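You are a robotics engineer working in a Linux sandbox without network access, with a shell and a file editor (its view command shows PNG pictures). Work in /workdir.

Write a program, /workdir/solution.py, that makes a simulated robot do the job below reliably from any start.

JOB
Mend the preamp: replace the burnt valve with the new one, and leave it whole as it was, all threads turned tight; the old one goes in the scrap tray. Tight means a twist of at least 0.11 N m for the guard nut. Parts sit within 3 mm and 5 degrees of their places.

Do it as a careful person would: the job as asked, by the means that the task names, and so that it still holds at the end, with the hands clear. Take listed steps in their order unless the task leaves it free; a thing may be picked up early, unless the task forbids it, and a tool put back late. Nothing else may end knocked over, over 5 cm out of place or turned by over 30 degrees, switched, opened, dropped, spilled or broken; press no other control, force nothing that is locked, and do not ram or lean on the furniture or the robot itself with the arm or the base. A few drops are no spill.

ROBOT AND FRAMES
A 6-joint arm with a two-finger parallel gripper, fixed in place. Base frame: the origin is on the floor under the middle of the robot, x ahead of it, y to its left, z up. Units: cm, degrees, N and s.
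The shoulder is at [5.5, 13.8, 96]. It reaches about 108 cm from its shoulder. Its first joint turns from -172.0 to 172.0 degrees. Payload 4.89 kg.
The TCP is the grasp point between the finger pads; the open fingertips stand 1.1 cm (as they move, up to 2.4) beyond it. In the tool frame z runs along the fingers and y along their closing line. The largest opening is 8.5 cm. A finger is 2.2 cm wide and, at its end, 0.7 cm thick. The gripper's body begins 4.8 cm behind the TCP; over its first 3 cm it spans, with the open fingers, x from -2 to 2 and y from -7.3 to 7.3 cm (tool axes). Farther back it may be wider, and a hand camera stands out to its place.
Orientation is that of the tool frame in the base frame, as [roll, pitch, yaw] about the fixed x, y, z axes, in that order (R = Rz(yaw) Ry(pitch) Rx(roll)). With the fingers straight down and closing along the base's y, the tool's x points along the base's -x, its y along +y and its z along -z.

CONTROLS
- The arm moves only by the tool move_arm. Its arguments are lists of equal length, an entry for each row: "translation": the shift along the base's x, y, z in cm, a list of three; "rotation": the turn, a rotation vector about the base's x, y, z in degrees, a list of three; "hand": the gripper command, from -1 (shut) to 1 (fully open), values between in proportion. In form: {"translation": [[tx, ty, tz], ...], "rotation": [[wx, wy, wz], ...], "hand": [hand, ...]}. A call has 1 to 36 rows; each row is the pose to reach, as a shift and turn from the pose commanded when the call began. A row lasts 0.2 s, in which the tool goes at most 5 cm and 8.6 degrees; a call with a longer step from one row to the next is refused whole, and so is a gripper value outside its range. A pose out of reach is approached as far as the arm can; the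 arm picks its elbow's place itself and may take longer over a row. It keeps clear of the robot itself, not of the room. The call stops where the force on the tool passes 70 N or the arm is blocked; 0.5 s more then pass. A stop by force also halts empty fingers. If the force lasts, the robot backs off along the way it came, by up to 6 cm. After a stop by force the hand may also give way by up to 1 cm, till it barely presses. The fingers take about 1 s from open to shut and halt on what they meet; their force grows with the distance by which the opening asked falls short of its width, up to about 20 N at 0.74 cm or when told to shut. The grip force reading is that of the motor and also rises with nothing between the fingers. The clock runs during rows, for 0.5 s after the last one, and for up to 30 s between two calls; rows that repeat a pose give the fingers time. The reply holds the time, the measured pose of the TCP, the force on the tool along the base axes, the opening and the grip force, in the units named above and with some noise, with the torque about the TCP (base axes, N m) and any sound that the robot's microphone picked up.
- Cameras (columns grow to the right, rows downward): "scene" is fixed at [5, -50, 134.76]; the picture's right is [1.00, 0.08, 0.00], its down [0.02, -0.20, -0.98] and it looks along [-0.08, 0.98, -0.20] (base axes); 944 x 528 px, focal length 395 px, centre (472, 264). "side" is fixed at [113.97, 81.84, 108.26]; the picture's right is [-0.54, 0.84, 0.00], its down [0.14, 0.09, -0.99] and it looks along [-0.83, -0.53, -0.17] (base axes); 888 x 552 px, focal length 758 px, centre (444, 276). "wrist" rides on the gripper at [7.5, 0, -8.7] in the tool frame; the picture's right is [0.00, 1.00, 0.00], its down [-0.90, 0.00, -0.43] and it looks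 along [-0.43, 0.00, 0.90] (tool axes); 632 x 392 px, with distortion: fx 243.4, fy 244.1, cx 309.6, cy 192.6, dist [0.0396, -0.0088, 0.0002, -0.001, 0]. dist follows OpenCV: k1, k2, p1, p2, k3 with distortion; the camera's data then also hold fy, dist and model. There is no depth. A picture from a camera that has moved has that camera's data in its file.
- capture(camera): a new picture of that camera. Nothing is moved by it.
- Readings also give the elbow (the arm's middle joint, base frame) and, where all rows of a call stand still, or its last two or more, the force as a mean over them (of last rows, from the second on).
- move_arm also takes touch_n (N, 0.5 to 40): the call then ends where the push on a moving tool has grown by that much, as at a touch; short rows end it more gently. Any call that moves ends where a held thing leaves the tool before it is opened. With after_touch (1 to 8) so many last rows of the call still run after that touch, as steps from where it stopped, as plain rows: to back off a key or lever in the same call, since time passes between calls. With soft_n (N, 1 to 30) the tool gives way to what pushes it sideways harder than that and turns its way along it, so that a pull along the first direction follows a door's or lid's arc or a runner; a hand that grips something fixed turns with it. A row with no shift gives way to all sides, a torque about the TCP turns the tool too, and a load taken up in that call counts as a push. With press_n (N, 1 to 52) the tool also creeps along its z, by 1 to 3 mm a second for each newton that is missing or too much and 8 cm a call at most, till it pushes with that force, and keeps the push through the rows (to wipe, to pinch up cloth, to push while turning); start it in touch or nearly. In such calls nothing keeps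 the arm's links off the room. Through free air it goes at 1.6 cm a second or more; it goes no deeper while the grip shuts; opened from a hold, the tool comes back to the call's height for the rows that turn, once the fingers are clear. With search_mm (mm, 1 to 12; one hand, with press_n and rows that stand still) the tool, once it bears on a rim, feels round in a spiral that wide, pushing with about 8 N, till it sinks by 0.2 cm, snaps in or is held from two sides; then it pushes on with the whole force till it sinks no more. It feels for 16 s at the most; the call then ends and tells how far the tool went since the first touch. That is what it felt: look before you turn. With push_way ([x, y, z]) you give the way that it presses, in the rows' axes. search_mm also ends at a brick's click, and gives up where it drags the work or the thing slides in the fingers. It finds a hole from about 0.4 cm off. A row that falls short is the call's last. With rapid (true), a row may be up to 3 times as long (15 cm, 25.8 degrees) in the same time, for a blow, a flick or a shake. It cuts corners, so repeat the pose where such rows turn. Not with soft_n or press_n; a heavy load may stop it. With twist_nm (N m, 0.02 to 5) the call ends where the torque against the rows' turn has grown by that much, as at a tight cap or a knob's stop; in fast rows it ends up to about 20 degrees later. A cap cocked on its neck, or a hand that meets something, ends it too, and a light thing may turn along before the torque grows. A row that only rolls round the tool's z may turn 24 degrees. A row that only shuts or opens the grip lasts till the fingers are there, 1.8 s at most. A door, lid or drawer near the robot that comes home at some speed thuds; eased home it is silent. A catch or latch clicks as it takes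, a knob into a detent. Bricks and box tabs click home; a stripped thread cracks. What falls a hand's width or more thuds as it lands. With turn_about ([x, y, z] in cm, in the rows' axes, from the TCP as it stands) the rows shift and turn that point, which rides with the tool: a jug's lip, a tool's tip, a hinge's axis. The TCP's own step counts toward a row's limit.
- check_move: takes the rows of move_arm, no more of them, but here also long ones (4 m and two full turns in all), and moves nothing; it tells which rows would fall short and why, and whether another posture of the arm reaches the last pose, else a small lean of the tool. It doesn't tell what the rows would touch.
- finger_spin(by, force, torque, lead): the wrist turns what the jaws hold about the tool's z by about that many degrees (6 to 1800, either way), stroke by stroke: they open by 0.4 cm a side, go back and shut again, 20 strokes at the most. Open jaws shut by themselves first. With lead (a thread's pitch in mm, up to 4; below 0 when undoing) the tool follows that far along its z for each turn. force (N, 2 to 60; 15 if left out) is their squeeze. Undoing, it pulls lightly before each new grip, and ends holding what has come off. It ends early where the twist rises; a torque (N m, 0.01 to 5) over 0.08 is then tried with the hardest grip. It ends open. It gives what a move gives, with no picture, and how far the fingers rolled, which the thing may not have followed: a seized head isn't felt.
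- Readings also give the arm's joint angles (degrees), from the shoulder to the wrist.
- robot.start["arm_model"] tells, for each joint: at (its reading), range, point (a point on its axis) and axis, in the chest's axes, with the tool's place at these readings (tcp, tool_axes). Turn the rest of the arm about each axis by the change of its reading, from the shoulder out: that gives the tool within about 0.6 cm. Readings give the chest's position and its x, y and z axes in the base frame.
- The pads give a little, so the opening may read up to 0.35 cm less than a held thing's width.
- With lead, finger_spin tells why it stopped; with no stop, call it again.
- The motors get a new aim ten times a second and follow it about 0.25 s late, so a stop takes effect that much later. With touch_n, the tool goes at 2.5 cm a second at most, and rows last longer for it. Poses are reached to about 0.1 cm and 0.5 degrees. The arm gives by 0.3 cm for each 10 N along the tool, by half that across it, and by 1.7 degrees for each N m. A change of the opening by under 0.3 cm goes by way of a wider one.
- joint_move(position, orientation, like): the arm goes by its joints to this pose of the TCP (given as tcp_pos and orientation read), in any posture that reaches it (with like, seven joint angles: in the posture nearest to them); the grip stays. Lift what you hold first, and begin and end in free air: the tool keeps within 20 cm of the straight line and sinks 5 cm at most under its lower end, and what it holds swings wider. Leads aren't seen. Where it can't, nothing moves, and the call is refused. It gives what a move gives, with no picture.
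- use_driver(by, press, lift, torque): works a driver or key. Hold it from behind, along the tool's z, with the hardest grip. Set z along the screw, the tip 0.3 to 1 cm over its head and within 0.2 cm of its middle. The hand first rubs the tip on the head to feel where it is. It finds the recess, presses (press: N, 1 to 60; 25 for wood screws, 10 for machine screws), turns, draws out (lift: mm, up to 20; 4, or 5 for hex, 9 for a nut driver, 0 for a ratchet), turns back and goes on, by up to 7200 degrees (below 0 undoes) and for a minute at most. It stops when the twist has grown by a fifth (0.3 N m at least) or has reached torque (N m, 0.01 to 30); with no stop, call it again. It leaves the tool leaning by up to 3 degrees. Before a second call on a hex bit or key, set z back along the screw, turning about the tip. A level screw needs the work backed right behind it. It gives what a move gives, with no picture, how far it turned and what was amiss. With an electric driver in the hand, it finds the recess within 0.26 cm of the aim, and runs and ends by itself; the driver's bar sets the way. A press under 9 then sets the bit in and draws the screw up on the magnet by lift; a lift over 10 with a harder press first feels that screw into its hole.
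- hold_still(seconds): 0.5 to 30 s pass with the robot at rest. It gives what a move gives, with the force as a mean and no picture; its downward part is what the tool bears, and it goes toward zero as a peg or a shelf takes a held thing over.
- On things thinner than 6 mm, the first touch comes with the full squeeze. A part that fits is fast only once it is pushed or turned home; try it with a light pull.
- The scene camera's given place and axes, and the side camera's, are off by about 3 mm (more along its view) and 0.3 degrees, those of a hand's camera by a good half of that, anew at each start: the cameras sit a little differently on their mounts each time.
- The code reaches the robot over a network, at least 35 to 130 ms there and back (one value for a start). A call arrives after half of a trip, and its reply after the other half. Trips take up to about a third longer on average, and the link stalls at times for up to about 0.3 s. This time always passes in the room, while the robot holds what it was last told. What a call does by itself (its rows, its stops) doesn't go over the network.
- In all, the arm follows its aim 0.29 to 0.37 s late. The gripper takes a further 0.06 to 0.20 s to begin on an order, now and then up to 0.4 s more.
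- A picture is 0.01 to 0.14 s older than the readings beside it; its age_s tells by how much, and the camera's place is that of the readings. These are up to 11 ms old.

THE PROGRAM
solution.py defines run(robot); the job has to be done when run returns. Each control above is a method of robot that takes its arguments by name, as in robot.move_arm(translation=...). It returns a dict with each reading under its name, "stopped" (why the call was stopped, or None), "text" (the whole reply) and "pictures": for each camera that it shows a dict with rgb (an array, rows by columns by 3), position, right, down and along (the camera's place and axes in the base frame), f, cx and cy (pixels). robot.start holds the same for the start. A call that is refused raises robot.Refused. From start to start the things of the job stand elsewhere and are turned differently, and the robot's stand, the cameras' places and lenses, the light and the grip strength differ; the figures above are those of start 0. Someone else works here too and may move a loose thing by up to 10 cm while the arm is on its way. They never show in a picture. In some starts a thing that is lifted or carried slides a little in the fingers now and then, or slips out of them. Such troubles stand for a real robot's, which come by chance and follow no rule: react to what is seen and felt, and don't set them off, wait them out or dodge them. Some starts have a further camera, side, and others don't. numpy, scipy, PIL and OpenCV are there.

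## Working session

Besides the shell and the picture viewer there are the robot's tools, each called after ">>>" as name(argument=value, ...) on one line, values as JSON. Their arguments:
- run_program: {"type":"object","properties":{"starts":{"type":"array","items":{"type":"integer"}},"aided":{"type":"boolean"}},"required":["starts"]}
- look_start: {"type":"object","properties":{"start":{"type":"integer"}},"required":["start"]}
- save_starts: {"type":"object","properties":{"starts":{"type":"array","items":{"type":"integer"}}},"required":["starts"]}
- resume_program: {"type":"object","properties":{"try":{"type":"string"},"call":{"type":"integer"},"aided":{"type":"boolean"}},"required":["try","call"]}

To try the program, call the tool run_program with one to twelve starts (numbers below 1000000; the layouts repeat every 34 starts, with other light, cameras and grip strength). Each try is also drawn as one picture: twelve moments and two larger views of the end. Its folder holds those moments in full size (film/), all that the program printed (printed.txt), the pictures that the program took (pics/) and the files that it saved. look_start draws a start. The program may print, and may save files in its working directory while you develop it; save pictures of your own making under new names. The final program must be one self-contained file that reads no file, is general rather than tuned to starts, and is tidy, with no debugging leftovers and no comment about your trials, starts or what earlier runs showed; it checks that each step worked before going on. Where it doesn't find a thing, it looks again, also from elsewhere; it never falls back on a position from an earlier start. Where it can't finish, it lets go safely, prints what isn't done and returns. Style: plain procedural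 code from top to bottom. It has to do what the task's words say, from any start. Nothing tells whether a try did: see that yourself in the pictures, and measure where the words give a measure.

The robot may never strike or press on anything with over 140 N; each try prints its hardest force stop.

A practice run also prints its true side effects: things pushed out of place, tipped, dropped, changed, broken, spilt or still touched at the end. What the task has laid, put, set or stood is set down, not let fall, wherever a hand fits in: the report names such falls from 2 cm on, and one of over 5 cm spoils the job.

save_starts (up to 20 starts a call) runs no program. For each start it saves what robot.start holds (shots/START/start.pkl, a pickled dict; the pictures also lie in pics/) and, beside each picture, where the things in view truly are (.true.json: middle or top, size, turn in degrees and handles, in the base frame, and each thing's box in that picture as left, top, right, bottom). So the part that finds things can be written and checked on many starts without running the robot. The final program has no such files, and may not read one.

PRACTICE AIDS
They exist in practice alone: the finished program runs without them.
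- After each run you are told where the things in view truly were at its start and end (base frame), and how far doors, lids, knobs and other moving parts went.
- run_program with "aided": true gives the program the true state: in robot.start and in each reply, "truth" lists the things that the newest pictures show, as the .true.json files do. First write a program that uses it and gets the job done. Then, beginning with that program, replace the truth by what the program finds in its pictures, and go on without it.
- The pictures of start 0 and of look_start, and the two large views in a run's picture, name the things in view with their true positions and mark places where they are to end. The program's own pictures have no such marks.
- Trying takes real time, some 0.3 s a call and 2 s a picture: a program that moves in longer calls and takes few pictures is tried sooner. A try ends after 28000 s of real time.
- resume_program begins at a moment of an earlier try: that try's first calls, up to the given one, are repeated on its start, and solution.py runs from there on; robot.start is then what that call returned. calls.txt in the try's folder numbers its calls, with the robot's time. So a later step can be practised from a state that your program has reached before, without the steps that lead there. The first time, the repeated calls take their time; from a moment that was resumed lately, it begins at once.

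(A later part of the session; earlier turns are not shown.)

```bash
cd /workdir && cat src/30_see.py src/35_look.py
```

```text
# ---------------------------------------------------------------- measuring in pictures

def camera(pic):
    """Corrected place and axes of the camera that took a picture."""
    R = np.array([pic["right"], pic["down"], pic["along"]]).T
    return pic["position"] + R @ MOUNT[:3], R @ turn(MOUNT[3:])


def project(pic, points):
    place, R = camera(pic)
    q = (points - place) @ R
    x, y = (q[..., k] / np.maximum(q[..., 2], 0.1) for k in (0, 1))
    k1, k2, p1, p2, k3 = pic["dist"]
    s = np.minimum(x * x + y * y, 4)
    gain = 1 + s * (k1 + s * (k2 + s * k3))
    return np.stack([pic["f"] * (x * gain + 2 * p1 * x * y + p2 * (s + 2 * x * x)) + pic["cx"],
                     pic["fy"] * (y * gain + 2 * p2 * x * y + p1 * (s + 2 * y * y)) + pic["cy"]], -1)


def ray(pic, uv):
    """Direction of sight through a pixel, scaled to drop by one."""
    xy = (np.array(uv) - [pic["cx"], pic["cy"]]) / [pic["f"], pic["fy"]]
    s = xy @ xy
    direction = camera(pic)[1] @ np.r_[xy / (1 + s * (pic["dist"][0] + s * pic["dist"][1])), 1]
    return direction / max(-direction[2], 0.05)


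def sample(image, uv):
    flat = uv.reshape(len(uv), -1, 2).astype(np.float32)
    values = cv2.remap(image, flat[..., 0], flat[..., 1], cv2.INTER_LINEAR if image.ndim == 2 else cv2.INTER_CUBIC)
    return values.reshape(uv.shape[:-1] + image.shape[2:])


def eye_of(pic, pose):
    """The camera's place in a thing's own frame."""
    return (camera(pic)[0] - pose[:3]) @ spin_z(pose[3])


def in_sight(shape, eye, points, owner):
    """Which points are hidden by no piece of the shape, other than the one that they lie on."""
    seen = np.ones(len(points), bool)
    for index, (low, high) in enumerate(solids(shape)):
        ends = (np.array([low - [0.1, 0.1, -0.1], high + [0.1, 0.1, -0.1]])[:, None] - points) / (eye - points + 1e-9)
        enter, leave = ends.min(0).max(1), ends.max(0).min(1)
        seen &= (owner == index) | (leave < np.maximum(enter, 0))
    return seen


def outline(shape, eye, feet=False):
    """Points, directions and tints of the edges that stand out when a shape is seen from the eye."""
    rims, pieces = [], []
    angle = np.arange(36) * np.pi / 18
    circle = np.stack([np.cos(angle), np.sin(angle), 0 * angle], 1)
    for x0, x1, y0, y1, z0, z1, radius, _ in shape["boxes"]:
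        gap = min(0.25, (x1 - x0) / 10)
        xs, ys = (np.arange(low + 1.6 * gap, high - 1.4 * gap, gap) for low, high in ((x0, x1), (y0, y1)))
        rim = np.array([(x, y, z1, 0, n, 0, radius) for x in xs for y, n in ((y0, -1), (y1, 1))]
                       + [(x, y, z1, n, 0, 0, min(radius, 0.25)) for y in ys for x, n in ((x0, -1), (x1, 1))])
        rims.append((rim[:, :3], rim[:, 3:6], z0, rim[:, 6:]))
    for x, y, r, z0, z1, radius in shape["rounds"]:
        rims.append(([x, y, z1] + r * circle, circle, z0, radius))
    for index, (points, normals, z0, radius) in enumerate(rims):
        facing = ((eye - points) * normals).sum(1)
        sight = (eye[2] - points[:, 2:]) * normals - facing[:, None] * UP
        rounded = points + radius * (sight / np.linalg.norm(sight, axis=1, keepdims=True) - normals - UP)
        pieces.append((index, rounded[facing < 0], normals[facing < 0]))
        if feet:
            pieces.append((index, (points * [1, 1, 0] + z0 * UP)[facing > 0], normals[facing > 0]))
    pieces += [(-1, [x, y, z] + r * circle[::3], circle[::3]) for x, y, r, z in shape["holes"]]
    owner = np.concatenate([np.full(len(points), index) for index, points, _ in pieces])
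    points, normals = (np.vstack([piece[k] for piece in pieces]) for k in (1, 2))
    seen = in_sight(shape, eye, points, owner)
    tints = np.array([box[7] for box in shape["boxes"]] + [0] * (len(shape["rounds"]) + 1))
    return points[seen], np.cross(UP, normals[seen]), tints[owner[seen]]


def edges(pic, points, directions, tints, reach):
    """For each model point: the nearest clear edge in the picture, its normal and a weight. Shadows count for little."""
    uv = project(pic, points)
    along = project(pic, points + 0.01 * directions) - uv
    along /= np.linalg.norm(along, axis=1, keepdims=True) + 1e-9
    normal = along[:, ::-1] * [1, -1]
    offset = np.arange(-reach - 1, reach + 1.01, 0.25)
    grid = uv[:, None, None] + offset[:, None, None] * normal[:, None, None] + np.array([[-1.2], [0], [1.2]]) * along[:, None, None]
    light = sample(pic["light"], grid).mean(2)
    change = light[:, 4:] - light[:, :-4]
    change = np.linalg.norm(change - 0.75 * (change @ pic["hue"])[..., None] * pic["hue"], axis=2)
    change *= 250 / (np.linalg.norm(light, axis=2).mean(1, keepdims=True) + 0.005) ** 0.55
    before, peak, after, offset = change[:, :-2], change[:, 1:-1], change[:, 2:], offset[3:-3]
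    redness = sample(pic["tones"], grid).mean(2)[..., 0]
    valid = (peak >= before) & (peak > after) & (tints[:, None] * (redness[:, 6:] - redness[:, :-6]) >= 0)
    merit = np.where(valid, np.sqrt(peak), 0) * np.exp(-0.5 * (offset / reach) ** 2)
    best = np.arange(len(uv)), merit.argmax(1)
    a, b, c = before[best], peak[best], after[best]
    shift = offset[best[1]] + 0.125 * np.clip((a - c) / np.minimum(a - 2 * b + c, -1e-6), -2, 2)
    return uv + shift[:, None] * normal, normal, np.clip((b - 2) / 4, 0, 1) * (merit[best] > 0)


def fit(pics, shape, pose, free=(0, 1, 3), reaches=(5, 3, 2, 1.5), mount=False, feet=False):
    """Fit a shape's pose, and the camera's mounting if asked, to the pictures.

    Also gives a merit: the geometric mean of the shares of lengthwise and of crosswise edges that are met.
    """
    pose, free = np.array(pose, float), list(free)
    for reach in reaches:
        found, lengthwise = [], []
        for pic in pics:
            points, directions, tints = outline(shape, eye_of(pic, pose), feet)
            clear = sample(pic["clear"], project(pic, placed(points, pose))[None])[0] > 0
            if clear.any():
                lengthwise += list(np.abs(directions[clear, 0]) > 0.7)
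                points, directions = points[clear], directions[clear] @ spin_z(pose[3]).T
                found.append((pic, points, *edges(pic, placed(points, pose), directions, tints[clear], reach)))
        if len(lengthwise) < 12:
            return pose, 0.0
        weight = np.concatenate([item[4] for item in found])

        def misses(values):
            pose[free] = values[:len(free)]
            if mount:
                MOUNT[:] = values[len(free):]
            return np.concatenate([((project(pic, placed(points, pose)) - uv) * normal).sum(1) for pic, points, uv, normal, _ in found])

        start = np.r_[pose[free], MOUNT if mount else []]
        rest = np.r_[pose[free], np.zeros(6 * mount)]
        solution = least_squares(lambda change: np.r_[weight * misses(start + change), 0.5 * (start + change - rest)],
                                 0 * start, loss="cauchy", f_scale=reach / 4, max_nfev=8)
        left = misses(start + solution.x)
    S["dbg"] = found, left
    met, lengthwise = weight * (np.abs(left) < 0.7), np.array(lengthwise)
    return pose, np.sqrt(np.prod([np.r_[met[way], met.mean()].mean() for way in (lengthwise, ~lengthwise)]))


# ---------------------------------------------------------------- taking pictures

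def corners(low, high):
    return np.array(list(product(*zip(low, high))), float)


def develop(pic, clear):
    """Add to a picture its linear light, its tones against the bench's wood, and the mask of what is in clear view."""
    rgb = pic["rgb"].astype(np.float32) + 4
    red, green, blue = np.log(cv2.GaussianBlur(rgb, (0, 0), 0.8)).transpose(2, 0, 1)
    tones = np.dstack([red - green, green - blue, green])
    wood = (clear > 0) & (np.abs(tones[..., 0] - 0.26) < 0.18) & (np.abs(tones[..., 1] - 0.58) < 0.3)
    if wood.sum() > 2000:
        S["wood"] = np.median(tones[wood & (green >= np.median(green[wood]))], 0)
    hue = unit(np.exp(2.2 * np.array([S["wood"][0], 0, -S["wood"][1]])))
    return dict(pic, clear=clear, tones=tones - S["wood"], hue=hue, light=cv2.GaussianBlur((rgb / 255) ** 2.2, (0, 0), 0.6))


def coloured(pic, colour):
    low, high = np.array(COLOURS[colour]).T
    return (((pic["tones"] > low) & (pic["tones"] < high)).all(2) & (pic["clear"] > 0)).astype(np.float32)


def bare_bench(pic):
    """A map of where a picture shows plain wood."""
    shade = cv2.GaussianBlur(np.log(pic["rgb"][..., 1].astype(np.float32) + 4), (0, 0), 0.7)
    dy, dx = np.gradient(shade)
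    xx, xy, yy = (cv2.GaussianBlur(term, (0, 0), 3) for term in (dx * dx, dx * dy, dy * dy))
    speckle = np.sqrt(np.maximum((xx + yy) / 2 - np.hypot((xx - yy) / 2, xy), 0))
    plain = cv2.medianBlur((coloured(pic, "wood") * (speckle < 0.008)).astype(np.uint8), 5)
    return sample(plain, project(pic, bench_grid()))


def look(wanted=None):
    """A picture from the wrist, with a mask over the hand, its load and the things that may hide the wanted one."""
    pic = S["robot"].capture(camera="wrist")["pictures"]["wrist"]
    (at, axes), opening = measured(), S["reading"]["opening"]
    hulls = [at + corners(*box) @ axes.T for box in hand_solids(opening, opening)[:5]]
    if S["load"] not in (None, wanted):
        hulls += [at + (S["foot"] + corners(*box) @ S["upright"].T) @ axes.T for box in solids(shape_of(S["load"]))]
    if wanted is None or wanted not in ("preamp", S["load"]):
        hulls += [placed(corners(*box), WHERE[name]) for name in set(WHERE) - {wanted} for box in solids(shape_of(name))]
    clear = np.ones(pic["rgb"].shape[:2], np.uint8)
    for hull in hulls:
        cv2.fillConvexPoly(clear, cv2.convexHull(np.clip(project(pic, hull), -5000, 5000).astype(np.int32)), 0)
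    pic = develop(pic, cv2.erode(clear, np.ones((7, 7)), borderValue=0))
    if "middle" in S:
        S["was bare"] = np.maximum(S["was bare"], cv2.dilate(bare_bench(pic), np.ones((3, 3))))
    return pic


def viewpoint(target, yaws, ahead, height):
    """The tool pose that puts the target that far to the camera's side, at the first of the yaws that reach allows."""
    choices = []
    for rank, yaw in enumerate(yaws):
        R = pointing(yaw)
        wish = np.r_[target[:2], max(safe_height(), S["bench"] + height)] - ahead * R[:, 0]
        p = within_reach(wish + 0.3 * outward(wish), R) - 0.3 * outward(wish)
        off = (wish - p) @ R
        choices.append((0.4 * rank + abs(off[0]) + 0.3 * abs(off[1]) + 100 * (not reachable(p, R, 0)), rank, p, R))
    return min(choices)[2:]


def look_at(name, target, yaws, ahead=7.5, height=0.0):
    travel(*viewpoint(target, yaws, ahead, height), rest=2)
    return look(name)


def heading():
    """The tool's present yaw, followed by ever more different ones."""
    return tilt_and_yaw(S["p"], S["R"])[1] + np.array([0, 30, -30, 60, -60, 90, -90, 120, -120, 150, -150, 180])


def look_outs(name):
    """Pictures of the bench from high up, from one place after another."""
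    if not S["load"] and S["width"] < 8.5:
        fingers(8.5)
    for bearing, distance in ((35, 76), (15, 70), (55, 70), (35, 60), (45, 80), (-10, 66)):
        place = S["base"] + spin_z(bearing) @ [distance, 0, 14]
        move([*S["p"][:2], max(S["p"][2], place[2] - 8)], step=2.5)
        move(place, pointing(bearing), rest=2)
        yield look(name)
```

```bash
cd /workdir && cat src/40_find.py
```

```text
# ---------------------------------------------------------------- finding things

def share(pic, colour, points, pose):
    """Of these points of a thing that are in clear view, the part that shows this colour; a half if none is in view."""
    uv = project(pic, placed(np.array(points, float), pose))[None]
    return (sample(coloured(pic, colour), uv).sum() + 1) / (sample(pic["clear"], uv).sum() + 2) if len(points) else 0.5


def patches(pic, name, ground, count=3):
    """Poses at which a patch of the thing's colour and size shows in a picture, with their scores."""
    colour, length, width, height, middle = LOOKS[kind(name)]
    cell = min(0.3, width / 8)
    place, R = camera(pic)
    drop = place[2] - S["bench"] - ground - height
    grid = level_grid(place + drop * (R[:, 2] * [0.6, 0.6, 0] - UP), min(1.2 * drop, 50), cell)
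    mask = sample(coloured(pic, colour), project(pic, grid))
    if name in LIES and not ground:
        mask *= on_map(np.maximum(S["was bare"], (height_map(2) > 0) & (height_map(0) == 0)), grid)
    stamp = level_grid(np.zeros(3), cell * np.ceil((np.hypot(length, width) / 2 + 1) / cell), cell)
    yaws, scores = np.arange(0, 180, 6) if length != width else [0], []
    for yaw in yaws:
        x, y, _ = np.abs(stamp @ spin_z(yaw)).transpose(2, 0, 1)
        beyond = np.maximum(x - length / 2, y - width / 2) if length != width else np.hypot(x, y) - width / 2
        inside, band = beyond < 0, (beyond > 0) & (beyond < 1)
        kernel = np.float32(inside / inside.sum() - band / band.sum())
        scores.append(cv2.filter2D(mask, -1, kernel, borderType=cv2.BORDER_CONSTANT))
    score, best, poses = np.max(scores, 0), np.argmax(scores, 0), []
    for _ in range(count):
        at = np.unravel_index(score.argmax(), score.shape)
        if score[at] < 0.15:
            break
        for yaw in yaws[best[at]] + np.array([0, 180] if middle.any() else [0]):
            poses.append((score[at], np.r_[grid[at] - height * UP - spin_z(yaw) @ middle, yaw]))
        score[np.linalg.norm(grid - grid[at], axis=2) < width] = 0
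    return poses


def closed_preamps(pic):
    """Poses of the closed preamp, with their merit, from each two brass spots that could be its nuts."""
    mask = cv2.morphologyEx(coloured(pic, "brass").astype(np.uint8), cv2.MORPH_CLOSE, np.ones((3, 3)))
    _, _, stats, centres = cv2.connectedComponentsWithStats(mask)
    spots = [ray(pic, centres[k]) for k in np.argsort(-stats[:, 4])[1:15] if stats[k, 4] >= 8]
    lid = [(x, y, GUARD_TOP) for x in (-1.5, 0, 1.5) for y in (-1.5, 0, 1.5)]
    deck = [(x, y, CHASSIS_TOP) for x in range(-11, 5) for y in (-3.3, 3.3)]
    found = []
    for a, b in permutations(spots, 2):
        drop = 2 * STUD_X / np.linalg.norm(b - a)
        foot = camera(pic)[0] + drop * (a + b) / 2 - (NUT_TOP - 0.2) * UP
        pose = np.r_[foot, np.degrees(np.arctan2(b[1] - a[1], b[0] - a[0]))]
        if 10 < drop < 70 and share(pic, "dark", lid, pose) > 0.6:
            pose, merit = fit([pic], shape_of("preamp"), pose, free=(0, 1, 2, 3), reaches=(3, 2, 1.5))
            found.append((merit + share(pic, "red", deck, pose), pose))
    return found


def right_way_round(pic, name, pose):
    """A penalty for taking one end of the holder or the preamp for the other."""
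    if name == "holder":
        angle = np.arange(24) * np.pi / 12
        ring = np.stack([HOLE_SPACING + 1.05 * np.cos(angle), 1.05 * np.sin(angle), HOLDER_TOP + 0 * angle], 1)
        return -sample(pic["tones"], project(pic, placed(ring, pose))[None])[0].std(0).sum()
    if name == "preamp":
        return -share(pic, "red", [(x, y, 8) for x in (-10, -9, -8) for y in (-1, 0, 1)], pose)
    return 0.0


def colour_met(pics, name, pose):
    """The share of a thing's face that shows its colour."""
    colour, length, width, height, middle = LOOKS[kind(name)]
    face = middle + level_grid(UP, 0.44, 0.04).reshape(-1, 3) * [length, width, height]
    return np.mean([share(pic, colour, face[in_sight(shape_of(name), eye_of(pic, pose), face, 0)], pose) for pic in pics])


def measure(pics, name, pose, reaches=(5, 3, 2, 1.5)):
    return fit(pics, shape_of(name), pose, free=(0, 1) if is_round(name) else (0, 1, 3), reaches=reaches)


def best(fits):
    return max(fits, key=lambda item: item[1])


def refine(pics, name, pose):
    """The best of the fits that start from a pose, from a rough fit, and from small changes of that."""
    rough, _ = measure(pics, name, pose, reaches=(8, 5, 3))
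    nudges = [(0, 0, 0), (0, 0.2, 0), (0, -0.2, 0), (0, 0, 1.2), (0, 0, -1.2)] + [(x, 0, 0) for x in (-0.9, -0.55, -0.2, 0.2, 0.55, 0.9)]
    starts = [np.r_[placed(np.array([x, y, 0]), rough), rough[3] + yaw] for x, y, yaw in nudges]
    fits = [measure(pics, name, start, reaches=(3, 2, 1.5)) for start in (pose, *starts)]
    return max(fits, key=lambda item: item[1] + (colour_met(pics, name, item[0]) if LIES.get(name) else 0))


def sightings(pic, name, ground=0.0):
    """Poses at which a picture seems to show a thing, with their scores, the likeliest first."""
    found = []
    for score, pose in patches(pic, name, ground):
        pose, merit = measure([pic], name, pose, reaches=(6, 4, 2, 1.5))
        if merit > 0.3 or score > 0.7 and name in LIES:
            found.append((score + merit + right_way_round(pic, name, pose), pose))
    return sorted(found, key=lambda item: -item[0])


def is_there(pics, name, pose, merit):
    """Whether a fitted pose agrees with the pictures in its edges and its colour."""
    met = colour_met(pics, name, pose)
    if kind(name) == "lying burnt valve":
        cap = level_grid(UP, 1, 0.25).reshape(-1, 3) * [0.25, 0.4, 1.6] + [2.3, 0, 0]
        return merit > 0.22 and met > 0.55 and max(share(pics[0], "glass", cap * [end, 1, 1], pose) for end in (1, -1)) > 0.5
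    distinct = name == "preamp" or "valve" in name or name in LIES and (name != "guard" or pose[2] < S["bench"] + 2)
    by_edges = merit > 0.56 and met > 0.35 and name != "preamp"
    return by_edges or distinct and met > 0.65 and merit > (0.36 if kind(name) == "valve" else 0.42)


def inspect(name, pose, yaws):
    """Measure a thing from close above the pose; None if it is not there."""
    for _ in range(2):
        if name == "preamp":
            pics = [look_at(name, pose, pose[3] + np.array([90, -90, 60, -60, 120, -120]), 6.5, 18),
                    look_at(name, pose, pose[3] + np.array([0, 180]), 5.5, 18)]
        else:
            pics = [look_at(name, placed(LOOKS[kind(name)][4], pose), yaws)]
        found, merit = refine(pics, name, pose)
        if name == "holder":
            other = np.r_[placed(np.array([HOLE_SPACING, 0, 0]), found), found[3] + 180]
            if right_way_round(pics[0], name, other) > right_way_round(pics[0], name, found):
                found, merit = refine(pics, name, other)
        if not is_there(pics, name, found, merit):
            return None
        if np.linalg.norm(found[:2] - pose[:2]) < 1.5:
            break
        pose = found
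    return found


def overviews(name, last):
    """Pictures in which to seek a thing: round its last place first, if it has one."""
    if last is not None:
        for turned in (0, 90, 180):
            yield look_at(name, last, heading() + turned, ahead=5, height=28)
    yield from look_outs(name)


def locate(name, yaws=None):
    """Bring a thing's pose up to date; if it is not at its last place, seek it.

    The preamp's pose is first measured from many sides, so it is kept while later pictures agree with it.
    """
    yaws = heading() if yaws is None else yaws
    last = WHERE.get(name)
    found = None if last is None else inspect(name, last, yaws)
    views, tried = overviews(name, last), []
    while found is None:
        pic = next(views, None)
        if pic is None:
            raise Lost(name) if name in SEATS else GiveUp(f"the {name} was not found")
        seen = [pose for _, pose in sightings(pic, name) if last is None or np.linalg.norm(pose[:2] - last[:2]) < 25]
        for pose in [pose for pose in seen if name != "preamp" or abs(wrap(pose[3] - last[3])) < 90][:2]:
            if found is None and sum(np.linalg.norm(pose[:2] - old[:2]) < 2 for old in tried) < 2:
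                tried.append(pose)
                found = inspect(name, pose, yaws)
    if name in SEATS:
        found[3] = last[3] + wrap(found[3] - last[3], 180)
    if name == "preamp":
        play = 0.2 if "guard" in FITTED else 0.1
        if np.linalg.norm(found[:2] - last[:2]) < play and abs(wrap(found[3] - last[3])) < 1:
            found = last
    WHERE[name] = found
    return found


def tries_at(pose):
    return sum(np.linalg.norm(pose[:2] - old[:2]) < 2.5 for old in VAIN)


def doubt(name, pose):
    """What speaks against a fallen part's pose: a ground that is raised or missing, a thing in its way, and tries in vain."""
    _, length, width, _, _ = LOOKS[kind(name)]
    ground, built = pose[2] - S["bench"], height_map(0)
    below = on_map(built, level_grid(pose[:3], 0.6, 0.3))
    within = on_map(built, placed(level_grid(np.zeros(3), 0.35, 0.07) * [length, width, 0], pose))
    if np.abs(below - ground).min() > 0.3:
        return np.inf
    raised = (ground > 0.5) * (0.6 if kind(name) == "lying burnt valve" else 0.3)
    return raised + 0.5 * (within.max() > ground + 1.5) + 0.3 * max(0, tries_at(pose) - 1)


def fallen_sightings(pic, name, spot, radius):
    """Sightings within reach and near a spot of a part in any way that it can lie, the likeliest first."""
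    found = []
    for way in [None] + [way for way in TOPPLED if name.endswith(way.split(" ", 1)[1])]:
        LIES[name] = way
        for ground in (0, HOLDER_TOP, CHASSIS_TOP, GUARD_TOP)[:3 + ("guard" in FITTED)]:
            for score, pose in sightings(pic, name, ground):
                far = np.linalg.norm(pose[:2] - spot[:2])
                if far < radius and np.linalg.norm((pose[:3] - S["base"])[:2]) < 100:
                    found.append((score - 0.02 * far - doubt(name, pose), way, pose))
    return sorted([item for item in found if item[0] > -0.3], key=lambda item: -item[0])


def confirmed(pic, name, spot):
    """The ways and poses of a fallen part that a close picture bears out, the likeliest first."""
    found = []
    for _, LIES[name], pose in fallen_sightings(pic, name, spot, 4)[:4]:
        pose, merit = refine([pic], name, pose)
        if is_there([pic], name, pose, merit):
            found.append((merit + colour_met([pic], name, pose) - doubt(name, pose), LIES[name], pose))
    return [item[1:] for item in sorted(found, key=lambda item: -item[0]) if item[0] > 0.5]


def upside_down(name, pose):
    """Whether a standing shield, seen aslant, lacks the hole in its top, or a standing guard lets the shut fingers in."""
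    if name == "shield":
        pic = look_at("preamp", pose, heading(), ahead=2)
        return fit([pic], dict(shape_of(name), rounds=[]), pose, free=(0, 1), reaches=(3, 1.5))[1] < 0.6
    fingers(0)
    travel(*viewpoint(pose, pose[3] + np.array([0, 180]), 0, 0))
    touched = descend(pose[:3] + 8 * UP, step=0.3, touch_n=2)
    rise()
    return not touched


def cap_first(pic, pose):
    """The pose of the lying new valve, pointing to the end with the mirror cap, which shows the stronger contrasts."""
    end = level_grid(UP, 1, 0.1).reshape(-1, 3) * [0.5, 0.7, 1.6] + [1.7, 0, 0]
    return max((pose, pose + [0, 0, 0, 180]), key=lambda way: sample(pic["tones"], project(pic, placed(end, way))[None])[0].std(0).sum())


def find_fallen(name, spot):
    """Seek a part round a spot and note how it lies; its pose, pointing as nearly as it can like the spot's.

    Weak sightings wait till the spot has been seen from all round.
    """
    tried, seen = [], []
    for looks, pic in enumerate(overviews("preamp", spot)):
        seen = sorted(seen + fallen_sightings(pic, name, spot, 35), key=lambda item: -item[0])
        for _ in range(4):
            if not seen or looks < 2 and seen[0][0] < 0.95:
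                break
            rough = seen.pop(0)[2]
            if sum(np.linalg.norm(rough[:2] - old[:2]) < 2 for old in tried) > 2:
                continue
            close = look_at("preamp", rough, heading() + 90 * len(tried), height=rough[2] - S["bench"] + 14)
            tried.append(rough)
            for LIES[name], pose in confirmed(close, name, rough)[:1]:
                pose[3] = spot[3] + (0 if is_round(name) else wrap(pose[3] - spot[3], 180))
                if kind(name) in ("guard", "shield", "inverted guard", "inverted shield"):
                    LIES[name] = "inverted " + name if upside_down(name, pose) else None
                return cap_first(close, pose) if kind(name) == "lying new valve" else pose
    raise GiveUp(f"the {name} was not found after it fell")


def still_there(name):
    """Whether a thing has stayed at its place, seen from where the hand is."""
    pose, merit = measure([look(name)], name, WHERE[name], reaches=(3, 2, 1.5))
    return merit > 0.35 and np.linalg.norm(pose[:2] - WHERE[name][:2]) < 0.4


def in_tray():
    """Whether the burnt valve shows against the blue inside of the tray."""
    pose = locate("tray")
    inside = level_grid(UP, 1, 0.05).reshape(-1, 3) * [3.8, 2.8, 1.5]
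    return share(look_at("tray", pose, heading(), ahead=1), "warm", inside, pose) > 0.025


def find_preamp():
    """Find the closed preamp, learn the bench's height from it, and true up the camera's mounting on it."""
    for pic in look_outs("preamp"):
        merit, pose = max(closed_preamps(pic), key=lambda item: item[0], default=(0, None))
        if merit < 0.95:
            continue
        S["bench"] = pose[2] + 1
        pics = [look_at("preamp", pose, pose[3] + np.array([90, -90]), ahead=6, height=27)]
        merit, pose = max(closed_preamps(pics[0]), key=lambda item: item[0], default=(0, None))
        if merit < 0.95:
            continue
        S["bench"] = pose[2] + 0.5
        for yaw, ahead, height in ((180, 4, 25), (180, 3, 0), (135, 4, 18), (90, 7.5, 0), (45, 4, 18), (0, 4, 25), (0, 3, 0)):
            pics.append(look_at("preamp", pose, pose[3] + yaw + np.array([0, 180]), ahead, height))
        shape = shape_of("preamp")
        pose, _ = fit(pics, shape, pose, reaches=(8, 6, 4, 3), mount=True)
        if min(fit([pic], shape, pose, reaches=(1.5,))[1] for pic in pics) < 0.4:
            MOUNT[:] = 0
            continue
        fingers(0)
        travel(pose[:3], S["R"])
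        if move(pose[:3] + (GUARD_TOP + 1.2) * UP, step=0.15, touch_n=2):
            pose[2] = S["bench"] = measured()[0][2] - 2.4 - GUARD_TOP
            WHERE["preamp"], _ = fit(pics, shape, pose, reaches=(6, 4, 3, 2, 1.5, 1.5), mount=True)
        rise()
        fingers(8.5)
        if "preamp" in WHERE:
            S.update({"middle": WHERE["preamp"][:3], "was bare": 0})
            return
    raise GiveUp("the preamp was not found")
```

```bash
cd /workdir && cat src/50_hold.py
```

```text
# ---------------------------------------------------------------- handling parts

def grip_pose(name, foot, yaw, lean):
    """The tool pose that has the middle of the pads on a part's axis."""
    R = pointing(yaw, lean)
    return foot[:3] + (PARTS[kind(name)]["grip"] - 1.4) * UP - 1.4 * R[:, 2], R


def wrist_points(p, R):
    """Points on the axes of the wrist's housings and of the forearm's end."""
    ahead, across, _ = spin_z(posture(p, R)[1]).T
    centre = p - S["hand"] * R[:, 2]
    corner = centre + S["wrist"] * unit(np.cross(across, R[:, 2]))
    return np.array([centre, (centre + corner) / 2] + [corner - a * across - b * ahead for a, b in
                                                       ((0, 0), (5, 0), (10, 0), (15, 0), (14, 6), (14, 12), (14, 18))])


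def clearance(points, foot):
    """Least distance from points to the known things, save those that the part at this foot stands on or is."""
    least = np.inf
    for name, pose in WHERE.items():
        local, own = ((q - pose[:3]) @ spin_z(pose[3]) for q in (points, foot[:3]))
        for low, high in solids(shape_of(name)):
            if (own[:2] < low[:2]).any() or (own[:2] > high[:2]).any():
                least = min(least, np.linalg.norm(local - np.clip(local, low, high), axis=1).min())
    return least


def grip_cost(name, foot, yaw, lean):
    """How poorly a grip suits: without bound if it is out of reach or if the hand has no room."""
    part = PARTS[kind(name)]
    p, R = grip_pose(name, foot, yaw, lean)
    if not reachable(p + 1.2 * UP, R, 0.15) or clearance(wrist_points(p, R), foot) < 6:
        return np.inf
    hand = hand_points(part["width"]) @ R.T
    top = np.r_[p[:2], S["bench"] + NUT_TOP + 1.2 + part["grip"]]
    room = min(clearance(within_reach(q, R) + hand, foot) for q in (p, (p + top) / 2))
    return np.inf if room < 0.2 else 0.6 * np.linalg.norm(within_reach(top, R) - top) + 3 * max(0, 1.5 - room)


def best_grip(name, stations, most=0):
    """A lean that suits all stations (foot, yaws in order of liking), and the first one's yaw; None if there is none."""
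    most = max(most, PARTS[kind(name)]["lean"])
    least, choice = np.inf, None
    for lean in [S["lean"]] if S["load"] else [most * k / 6 for k in sorted(range(-6, 7), key=abs)]:
        total, picks = 1.4 * abs(lean) / most, []
        for foot, yaws in stations:
            if total < least:
                picks.append(min((grip_cost(name, foot, yaw, lean) + 0.01 * rank, yaw) for rank, yaw in enumerate(yaws)))
                total += picks[-1][0]
        if total < least:
            least, choice = total, (lean, picks[0][1])
    return choice


def choose_grip(name, stations):
    choice = best_grip(name, stations)
    if choice is None:
        raise GiveUp(f"there is no way to get at the {name} or its place")
    return choice


def any_yaw(first):
    return first + np.array(sorted(range(-165, 181, 15), key=abs))


def grip_yaws(name, pose):
    return any_yaw(pose[3]) if is_round(name) else pose[3] + np.array([0, 180])


def straddle(name, foot, yaw, lean):
    """Bring the open fingers down on both sides of a part; whether the way was free."""
    p, R = grip_pose(name, foot, yaw, lean)
    travel(p, R)
    fingers(PARTS[kind(name)]["width"] + 2)
    if descend(p + 0.3 * UP):
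        VAIN.append(foot)
        rise()
        return False
    settle(p, R)
    return True


def centre(name, foot, yaw):
    """Shut the fingers on a round part crosswise to the grip that is to follow; where that leaves its foot."""
    lean, across = choose_grip(name, [(foot, yaw + np.array([90, -90, 60, -60, 0]))])
    if not straddle(name, foot, across, lean):
        return foot
    fingers(0)
    at, axes = measured()
    fingers(PARTS[kind(name)]["width"] + 2)
    return foot + (at - foot) @ axes[:, 1] * axes[:, 1] * [1, 1, 0]


def take_up(name, foot, lean):
    """Shut the fingers on a part, and if it is held, note where it sits in them."""
    width = PARTS[kind(name)]["width"]
    if abs(fingers(0) - width) > 0.4:
        VAIN.append(foot)
        fingers(width + 2)
        rise()
        return False
    VAIN.clear()
    at, axes = measured()
    S.update(load=name, lean=lean, foot=(foot[:3] - at) @ axes * [1, 0, 1], upright=pointing(0, lean).T)
    S["stocked"] &= name != "new valve"
    WHERE.pop(name, None)
    FITTED.discard(name)
    return True


def load_foot():
    at, axes = measured()
    return at + axes @ S["foot"]


def release():
    width, S["load"] = PARTS[kind(S["load"])]["width"], None
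    fingers(width + 1.6)
    rise()


def set_down(foot, yaw, highest=1.1, ground=None):
    """Stand the load at a place and let go, provided that it meets its ground there, at about the right height."""
    R = pointing(yaw, S["lean"])
    p = foot[:3] - R @ S["foot"]
    travel(p, R)
    touched = ground and descend(np.r_[p[:2], max(p[2] + 1.2, S["bench"] + 6.5)])
    if not ground or still_there(ground):
        touched = touched or descend(p + 1.2 * UP) or move(p - 2 * UP, step=0.15, touch_n=2)
        if touched and load_foot()[2] - foot[2] <= highest:
            release()
            return True
    rise()
    return False


def room_map(free):
    """A map of how far each place is from the nearest one that is not free."""
    framed = cv2.copyMakeBorder(free.astype(np.uint8), 1, 1, 1, 1, cv2.BORDER_CONSTANT, value=0)
    return 0.5 * cv2.distanceTransform(framed, cv2.DIST_L2, 5)[1:-1, 1:-1]


def places(room, name, refused=()):
    """Places where a part fits on the bench, led by those that are roomy and near the preamp, yet out of the hand's way."""
    radius, grid = radius_of(name), bench_grid()
    reach = np.linalg.norm((grid - S["base"])[..., :2], axis=2)
    cost = np.linalg.norm(grid - WHERE["preamp"][:3], axis=2) + 8 * np.maximum(0, radius + 4 - room) + np.maximum(0, reach - 80)
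    for tall in (WHERE["preamp"][:3], placed(np.array([-9, 0, 0]), WHERE["preamp"]), WHERE["holder"][:3], WHERE["tray"][:3]):
        cost += 4 * np.maximum(0, 14 - np.linalg.norm(grid - tall, axis=2))
    good = (room > radius + 0.5) & (reach > 45) & (reach < 87)
    for place in refused:
        good &= np.linalg.norm(grid - place, axis=2) > radius + 10
    return grid[good][cost[good].argsort()]


def free_place(name, refused=()):
    """Look for a place for a part; a nut leaves the best one for the guard."""
    for pic in look_outs(None):
        room = room_map(bare_bench(pic))
        kept = places(room, "guard")[:1] if kind(name) == "nut" and "guard" in FITTED else []
        for place in places(room, name, [*kept, *refused]):
            return place
    raise GiveUp(f"there is no bare place for the {name}")


def work_place(name, pose):
    """A pose for a fallen part that points to where the hand can lean far: over bare bench, or out over its edge."""
    bare = S["was bare"] * (height_map(1) == 0) * (np.linalg.norm(bench_grid() - pose[:3], axis=2) < radius_of(name) + 3)
    for looks, pic in enumerate(look_outs(None)):
        bare = np.maximum(bare, bare_bench(pic))
        room = room_map(bare)
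        bench = cv2.fillConvexPoly(0 * bare, cv2.convexHull(np.argwhere(room > 2)[:, ::-1].astype(np.int32)), 1)
        air = room_map(bare + 1 - bench)
        for place in places(room, name)[::5] if looks else []:
            for yaw in posture(place, pointing(0))[1] + np.array([120, -120, 145, -145, 100, -100]):
                beside = place + np.array([[6], [12]]) * spin_z(yaw)[:, 0]
                if on_map(air, beside[None]).min() > 5 - 0.6 * looks and all(
                        grip_cost(name, place + z * UP, yaw + swing + 180 * (lean < 0), lean) < np.inf
                        for lean, z in ((45, -1), (-45, 1)) for swing in (-10, 10)):
                    return np.r_[place, yaw]
    raise GiveUp(f"there is no room to stand the {name} up")


def resting_place(name, refused=()):
    """Where a part stands while it is off the preamp: the burnt valve in the tray, on its near side if that is far off."""
    if name != "burnt valve":
        return free_place(name, refused)
    middle = locate("tray")[:3] + TRAY_FLOOR * UP
    return middle - np.clip((np.linalg.norm((middle - S["base"])[:2]) - 90) / 4, 0, 1.8) * outward(middle)


def put_aside(place=None):
    """Stand the load at its resting place, and note where, with the tool's yaw."""
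    name, refused = S["load"], []
    for highest in (1.1, 1.1, 1.6):
        if place is None:
            place = resting_place(name, refused)
        _, yaw = choose_grip(name, [(place, any_yaw(heading()[0]))])
        if set_down(place, yaw, highest, "tray" if name == "burnt valve" else None):
            if name != "burnt valve":
                WHERE[name] = np.r_[place, yaw]
            return
        refused.append(place)
        place = None
    raise GiveUp(f"the {name} could not be set down")


def stand_at(pose, yaw):
    """Set the load down at a pose, or else anywhere."""
    name = S["load"]
    if set_down(pose, yaw, highest=2.5):
        WHERE[name] = pose
    else:
        put_aside()


def tip_over(name, pose):
    """Give a part a quarter turn that raises the end to which its pose points.

    The hand leans by 45 degrees toward that end to take it, and rolls half round to set it down.
    Its camera is on the low side where the grip is high.
    """
    _, length, width, height, _ = LOOKS[kind(name)]
    along, lean = spin_z(pose[3])[:, 0], 45 if height <= length else -45
    yaw = pose[3] + 180 * (lean < 0)
    pads = pose[:3] + max(length / 2 - 1.5, 0.3) * along + max(height - 1.5, 1.7) * UP
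    foot = pads - (PARTS[kind(name)]["grip"] - 1.4) * UP
    if straddle(name, foot, yaw, lean) and take_up(name, pose[:3] + height / 2 * UP - length / 2 * along, -lean):
        stand_at(pose + [0, 0, 0, 180], yaw + 180)


def handhold(name, pose, goal):
    """A grip from above on a fallen part that also suits the goal: its foot, lean and yaw; None if the hand has no room."""
    if is_round(name):
        shifts = [(0.75, WHERE["preamp"][3] + yaw) for yaw in (90, -90, 0, 180)]
    else:
        shifts = [(part * LOOKS[kind(name)][1], pose[3]) for part in (0.15, -0.15, 0.3, -0.3)]
    off_middle = [(pose[:3] + far * spin_z(yaw)[:, 0], [yaw, yaw + 180]) for far, yaw in shifts]
    for station in [(pose[:3], grip_yaws(name, pose)), *off_middle]:
        grip = best_grip(name, [station, (goal, any_yaw(0))], most=12)
        if grip:
            return station[0], *grip
    return None


def drag(name, pose):
    """Press lightly on a part with the shut fingers, and draw it the way that gives it the most room."""
    _, length, width, height, _ = LOOKS[kind(name)]
    body = placed(level_grid(UP / 2, 0.5, 0.125).reshape(-1, 3) * [length, width, height], pose)
    VAIN.append(pose)
    choices = []
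    for bearing in any_yaw(WHERE["preamp"][3]):
        way = spin_z(bearing)[:, 0]
        rooms = [clearance(body + far * way, pose) for far in (0, 1, 2.5, 5)]
        if min(rooms) < rooms[0] - 0.2 or on_map(S["was bare"], (body + 7 * way)[None]).mean() < 0.8:
            continue
        for yaw, lean in ((0, 0), (180, 0), (90, 0), (-90, 0), (0, 15), (180, -15)):
            R = pointing(bearing + yaw, lean)
            top = pose[:3] + height * UP + 0.04 * abs(lean) * way - 2.4 * R[:, 2]
            if all(reachable(p, R) and clearance(p + hand_points(0) @ R.T, pose) > 0.1 for p in (top, top + 4 * way)):
                choices.append((rooms[-1] - 0.1 * abs(lean), way, top, R))
    if not choices:
        raise GiveUp(f"there is no way to get at the {name}")
    _, way, top, R = max(choices, key=lambda item: item[0])
    travel(top, R)
    fingers(0)
    if descend(top + 1.5 * UP) or move(top - (height - 0.5) * UP, step=0.15, touch_n=2.5):
        send(straight(S["p"] + 4 * way, R, step=0.3), press_n=4)
    rise()


def bring_out(name, pose, goal):
    """Lift a fallen part and set it down at the goal, the burnt valve in the tray; if it is hemmed in, drag it a little way."""
    grip = handhold(name, pose, goal)
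    if grip is None:
        return drag(name, pose)
    foot, lean, yaw = grip
    if straddle(name, foot, yaw, lean) and take_up(name, pose, lean):
        if name == "burnt valve":
            return put_aside(goal[:3])
        stand_at(goal, goal[3] + (0 if is_round(name) else yaw - pose[3]))


def lead_shift():
    """How far the load stands from its seat, taken at the face that meets the preamp first."""
    lead = PARTS[kind(S["load"])]["lead"] * UP
    return load_foot() + measured()[1] @ S["upright"] @ lead - lead - seat(S["load"])[:3]


def tap(R, aim, height):
    """From this height, lower the load till it touches, aimed that far beside its seat; how far from the seat it stands."""
    lead = PARTS[kind(S["load"])]["lead"] * UP
    settle(seat(S["load"])[:3] + aim + lead + height * UP, R, S["foot"] + S["upright"] @ lead)
    move(S["p"] - (height + 1) * UP, step=0.1, touch_n=2.5)
    return lead_shift()


def follow_slide(R):
    """Note how far the load has slid in the fingers: the shield by sight, other parts by a light touch beside their seat."""
    name, part = S["load"], PARTS[kind(S["load"])]
    if name != "shield":
        slide = part["missed"] - tap(R, 0.5 * R[:, 1], lead_shift()[2])[2]
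        move(S["p"] + 0.3 * UP)
    else:
        move(rest=2)
        pic, pose = look(name), np.r_[load_foot(), 0]
        found, merit = best(fit([pic], shape_of(name), pose + [0, 0, z, 0], free=(1, 2), reaches=(3, 2, 1.5), feet=True)
                            for z in np.arange(-1.6, 1.3, 0.4))
        slide = found[2] - pose[2] if merit > 0.45 and abs(found[2] - pose[2]) > 0.2 else 0
    S["foot"] = S["foot"] + slide * S["upright"] @ UP


def push_home(force):
    """Ease the load where it binds and push it down, again if it ends higher than it was; whether it met a stop."""
    before = lead_shift()[2]
    for _ in range(4):
        move(S["p"] + GIVE * S["reading"]["force"], rest=1)
        touched = move(S["p"] - 1.2 * UP, step=0.1, touch_n=force)
        if lead_shift()[2] < before + 0.05:
            return touched
    return False


def feel_in(yaw):
    """Lower the load onto its seat, tapping round the likeliest places till it goes on; whether it went home."""
    name, part = S["load"], PARTS[kind(S["load"])]
    R = pointing(yaw, S["lean"])
    p = seat(name)[:3] - R @ S["foot"]
    travel(p, R)
    if descend(p + part["free"] * UP, step=0.4, touch_n=3):
        move(S["p"] + 0.4 * UP)
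    if lead_shift()[2] > part["free"] + 1.5:
        return False
    S["loose"] |= name == "new valve"
    follow_slide(R)
    shifts = level_grid(np.zeros(3), 0.4, 0.02)
    spread = np.linalg.norm(shifts, axis=2)
    belief = np.exp(-0.5 * (spread / 0.06) ** 2) + 0.06 * np.exp(-0.5 * (spread / 0.15) ** 2)
    for _ in range(18):
        aim = shifts.reshape(-1, 3)[(cv2.GaussianBlur(belief, (0, 0), 2.5) * (spread < part["seek"])).argmax()]
        shift = tap(R, aim, lead_shift()[2])
        snapped = name == "new valve" and not S["loose"]
        if snapped or shift[2] < (part["missed"] + part["on"]) / 2:
            return push_home(part["push"]) and (snapped or abs(lead_shift()[2] - part["on"]) < 0.3)
        if shift[2] > part["missed"] + 0.3:
            break
        belief *= 1 - 0.8 * np.exp(-(np.linalg.norm((shifts - shift)[..., :2], axis=2) / 0.07) ** 4)
        move(S["p"] + (max(0, part["missed"] - shift[2]) + 0.25) * UP)
    return False


def spin(by, **limit):
    """Turn the nut between the fingers, following its thread."""
    reading = note(S["robot"].finger_spin(by=by, force=20 if by < 0 else 15, lead=float(np.copysign(0.8, by)), **limit))
    S["width"] = PARTS["nut"]["width"] + 0.9
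    return reading
```

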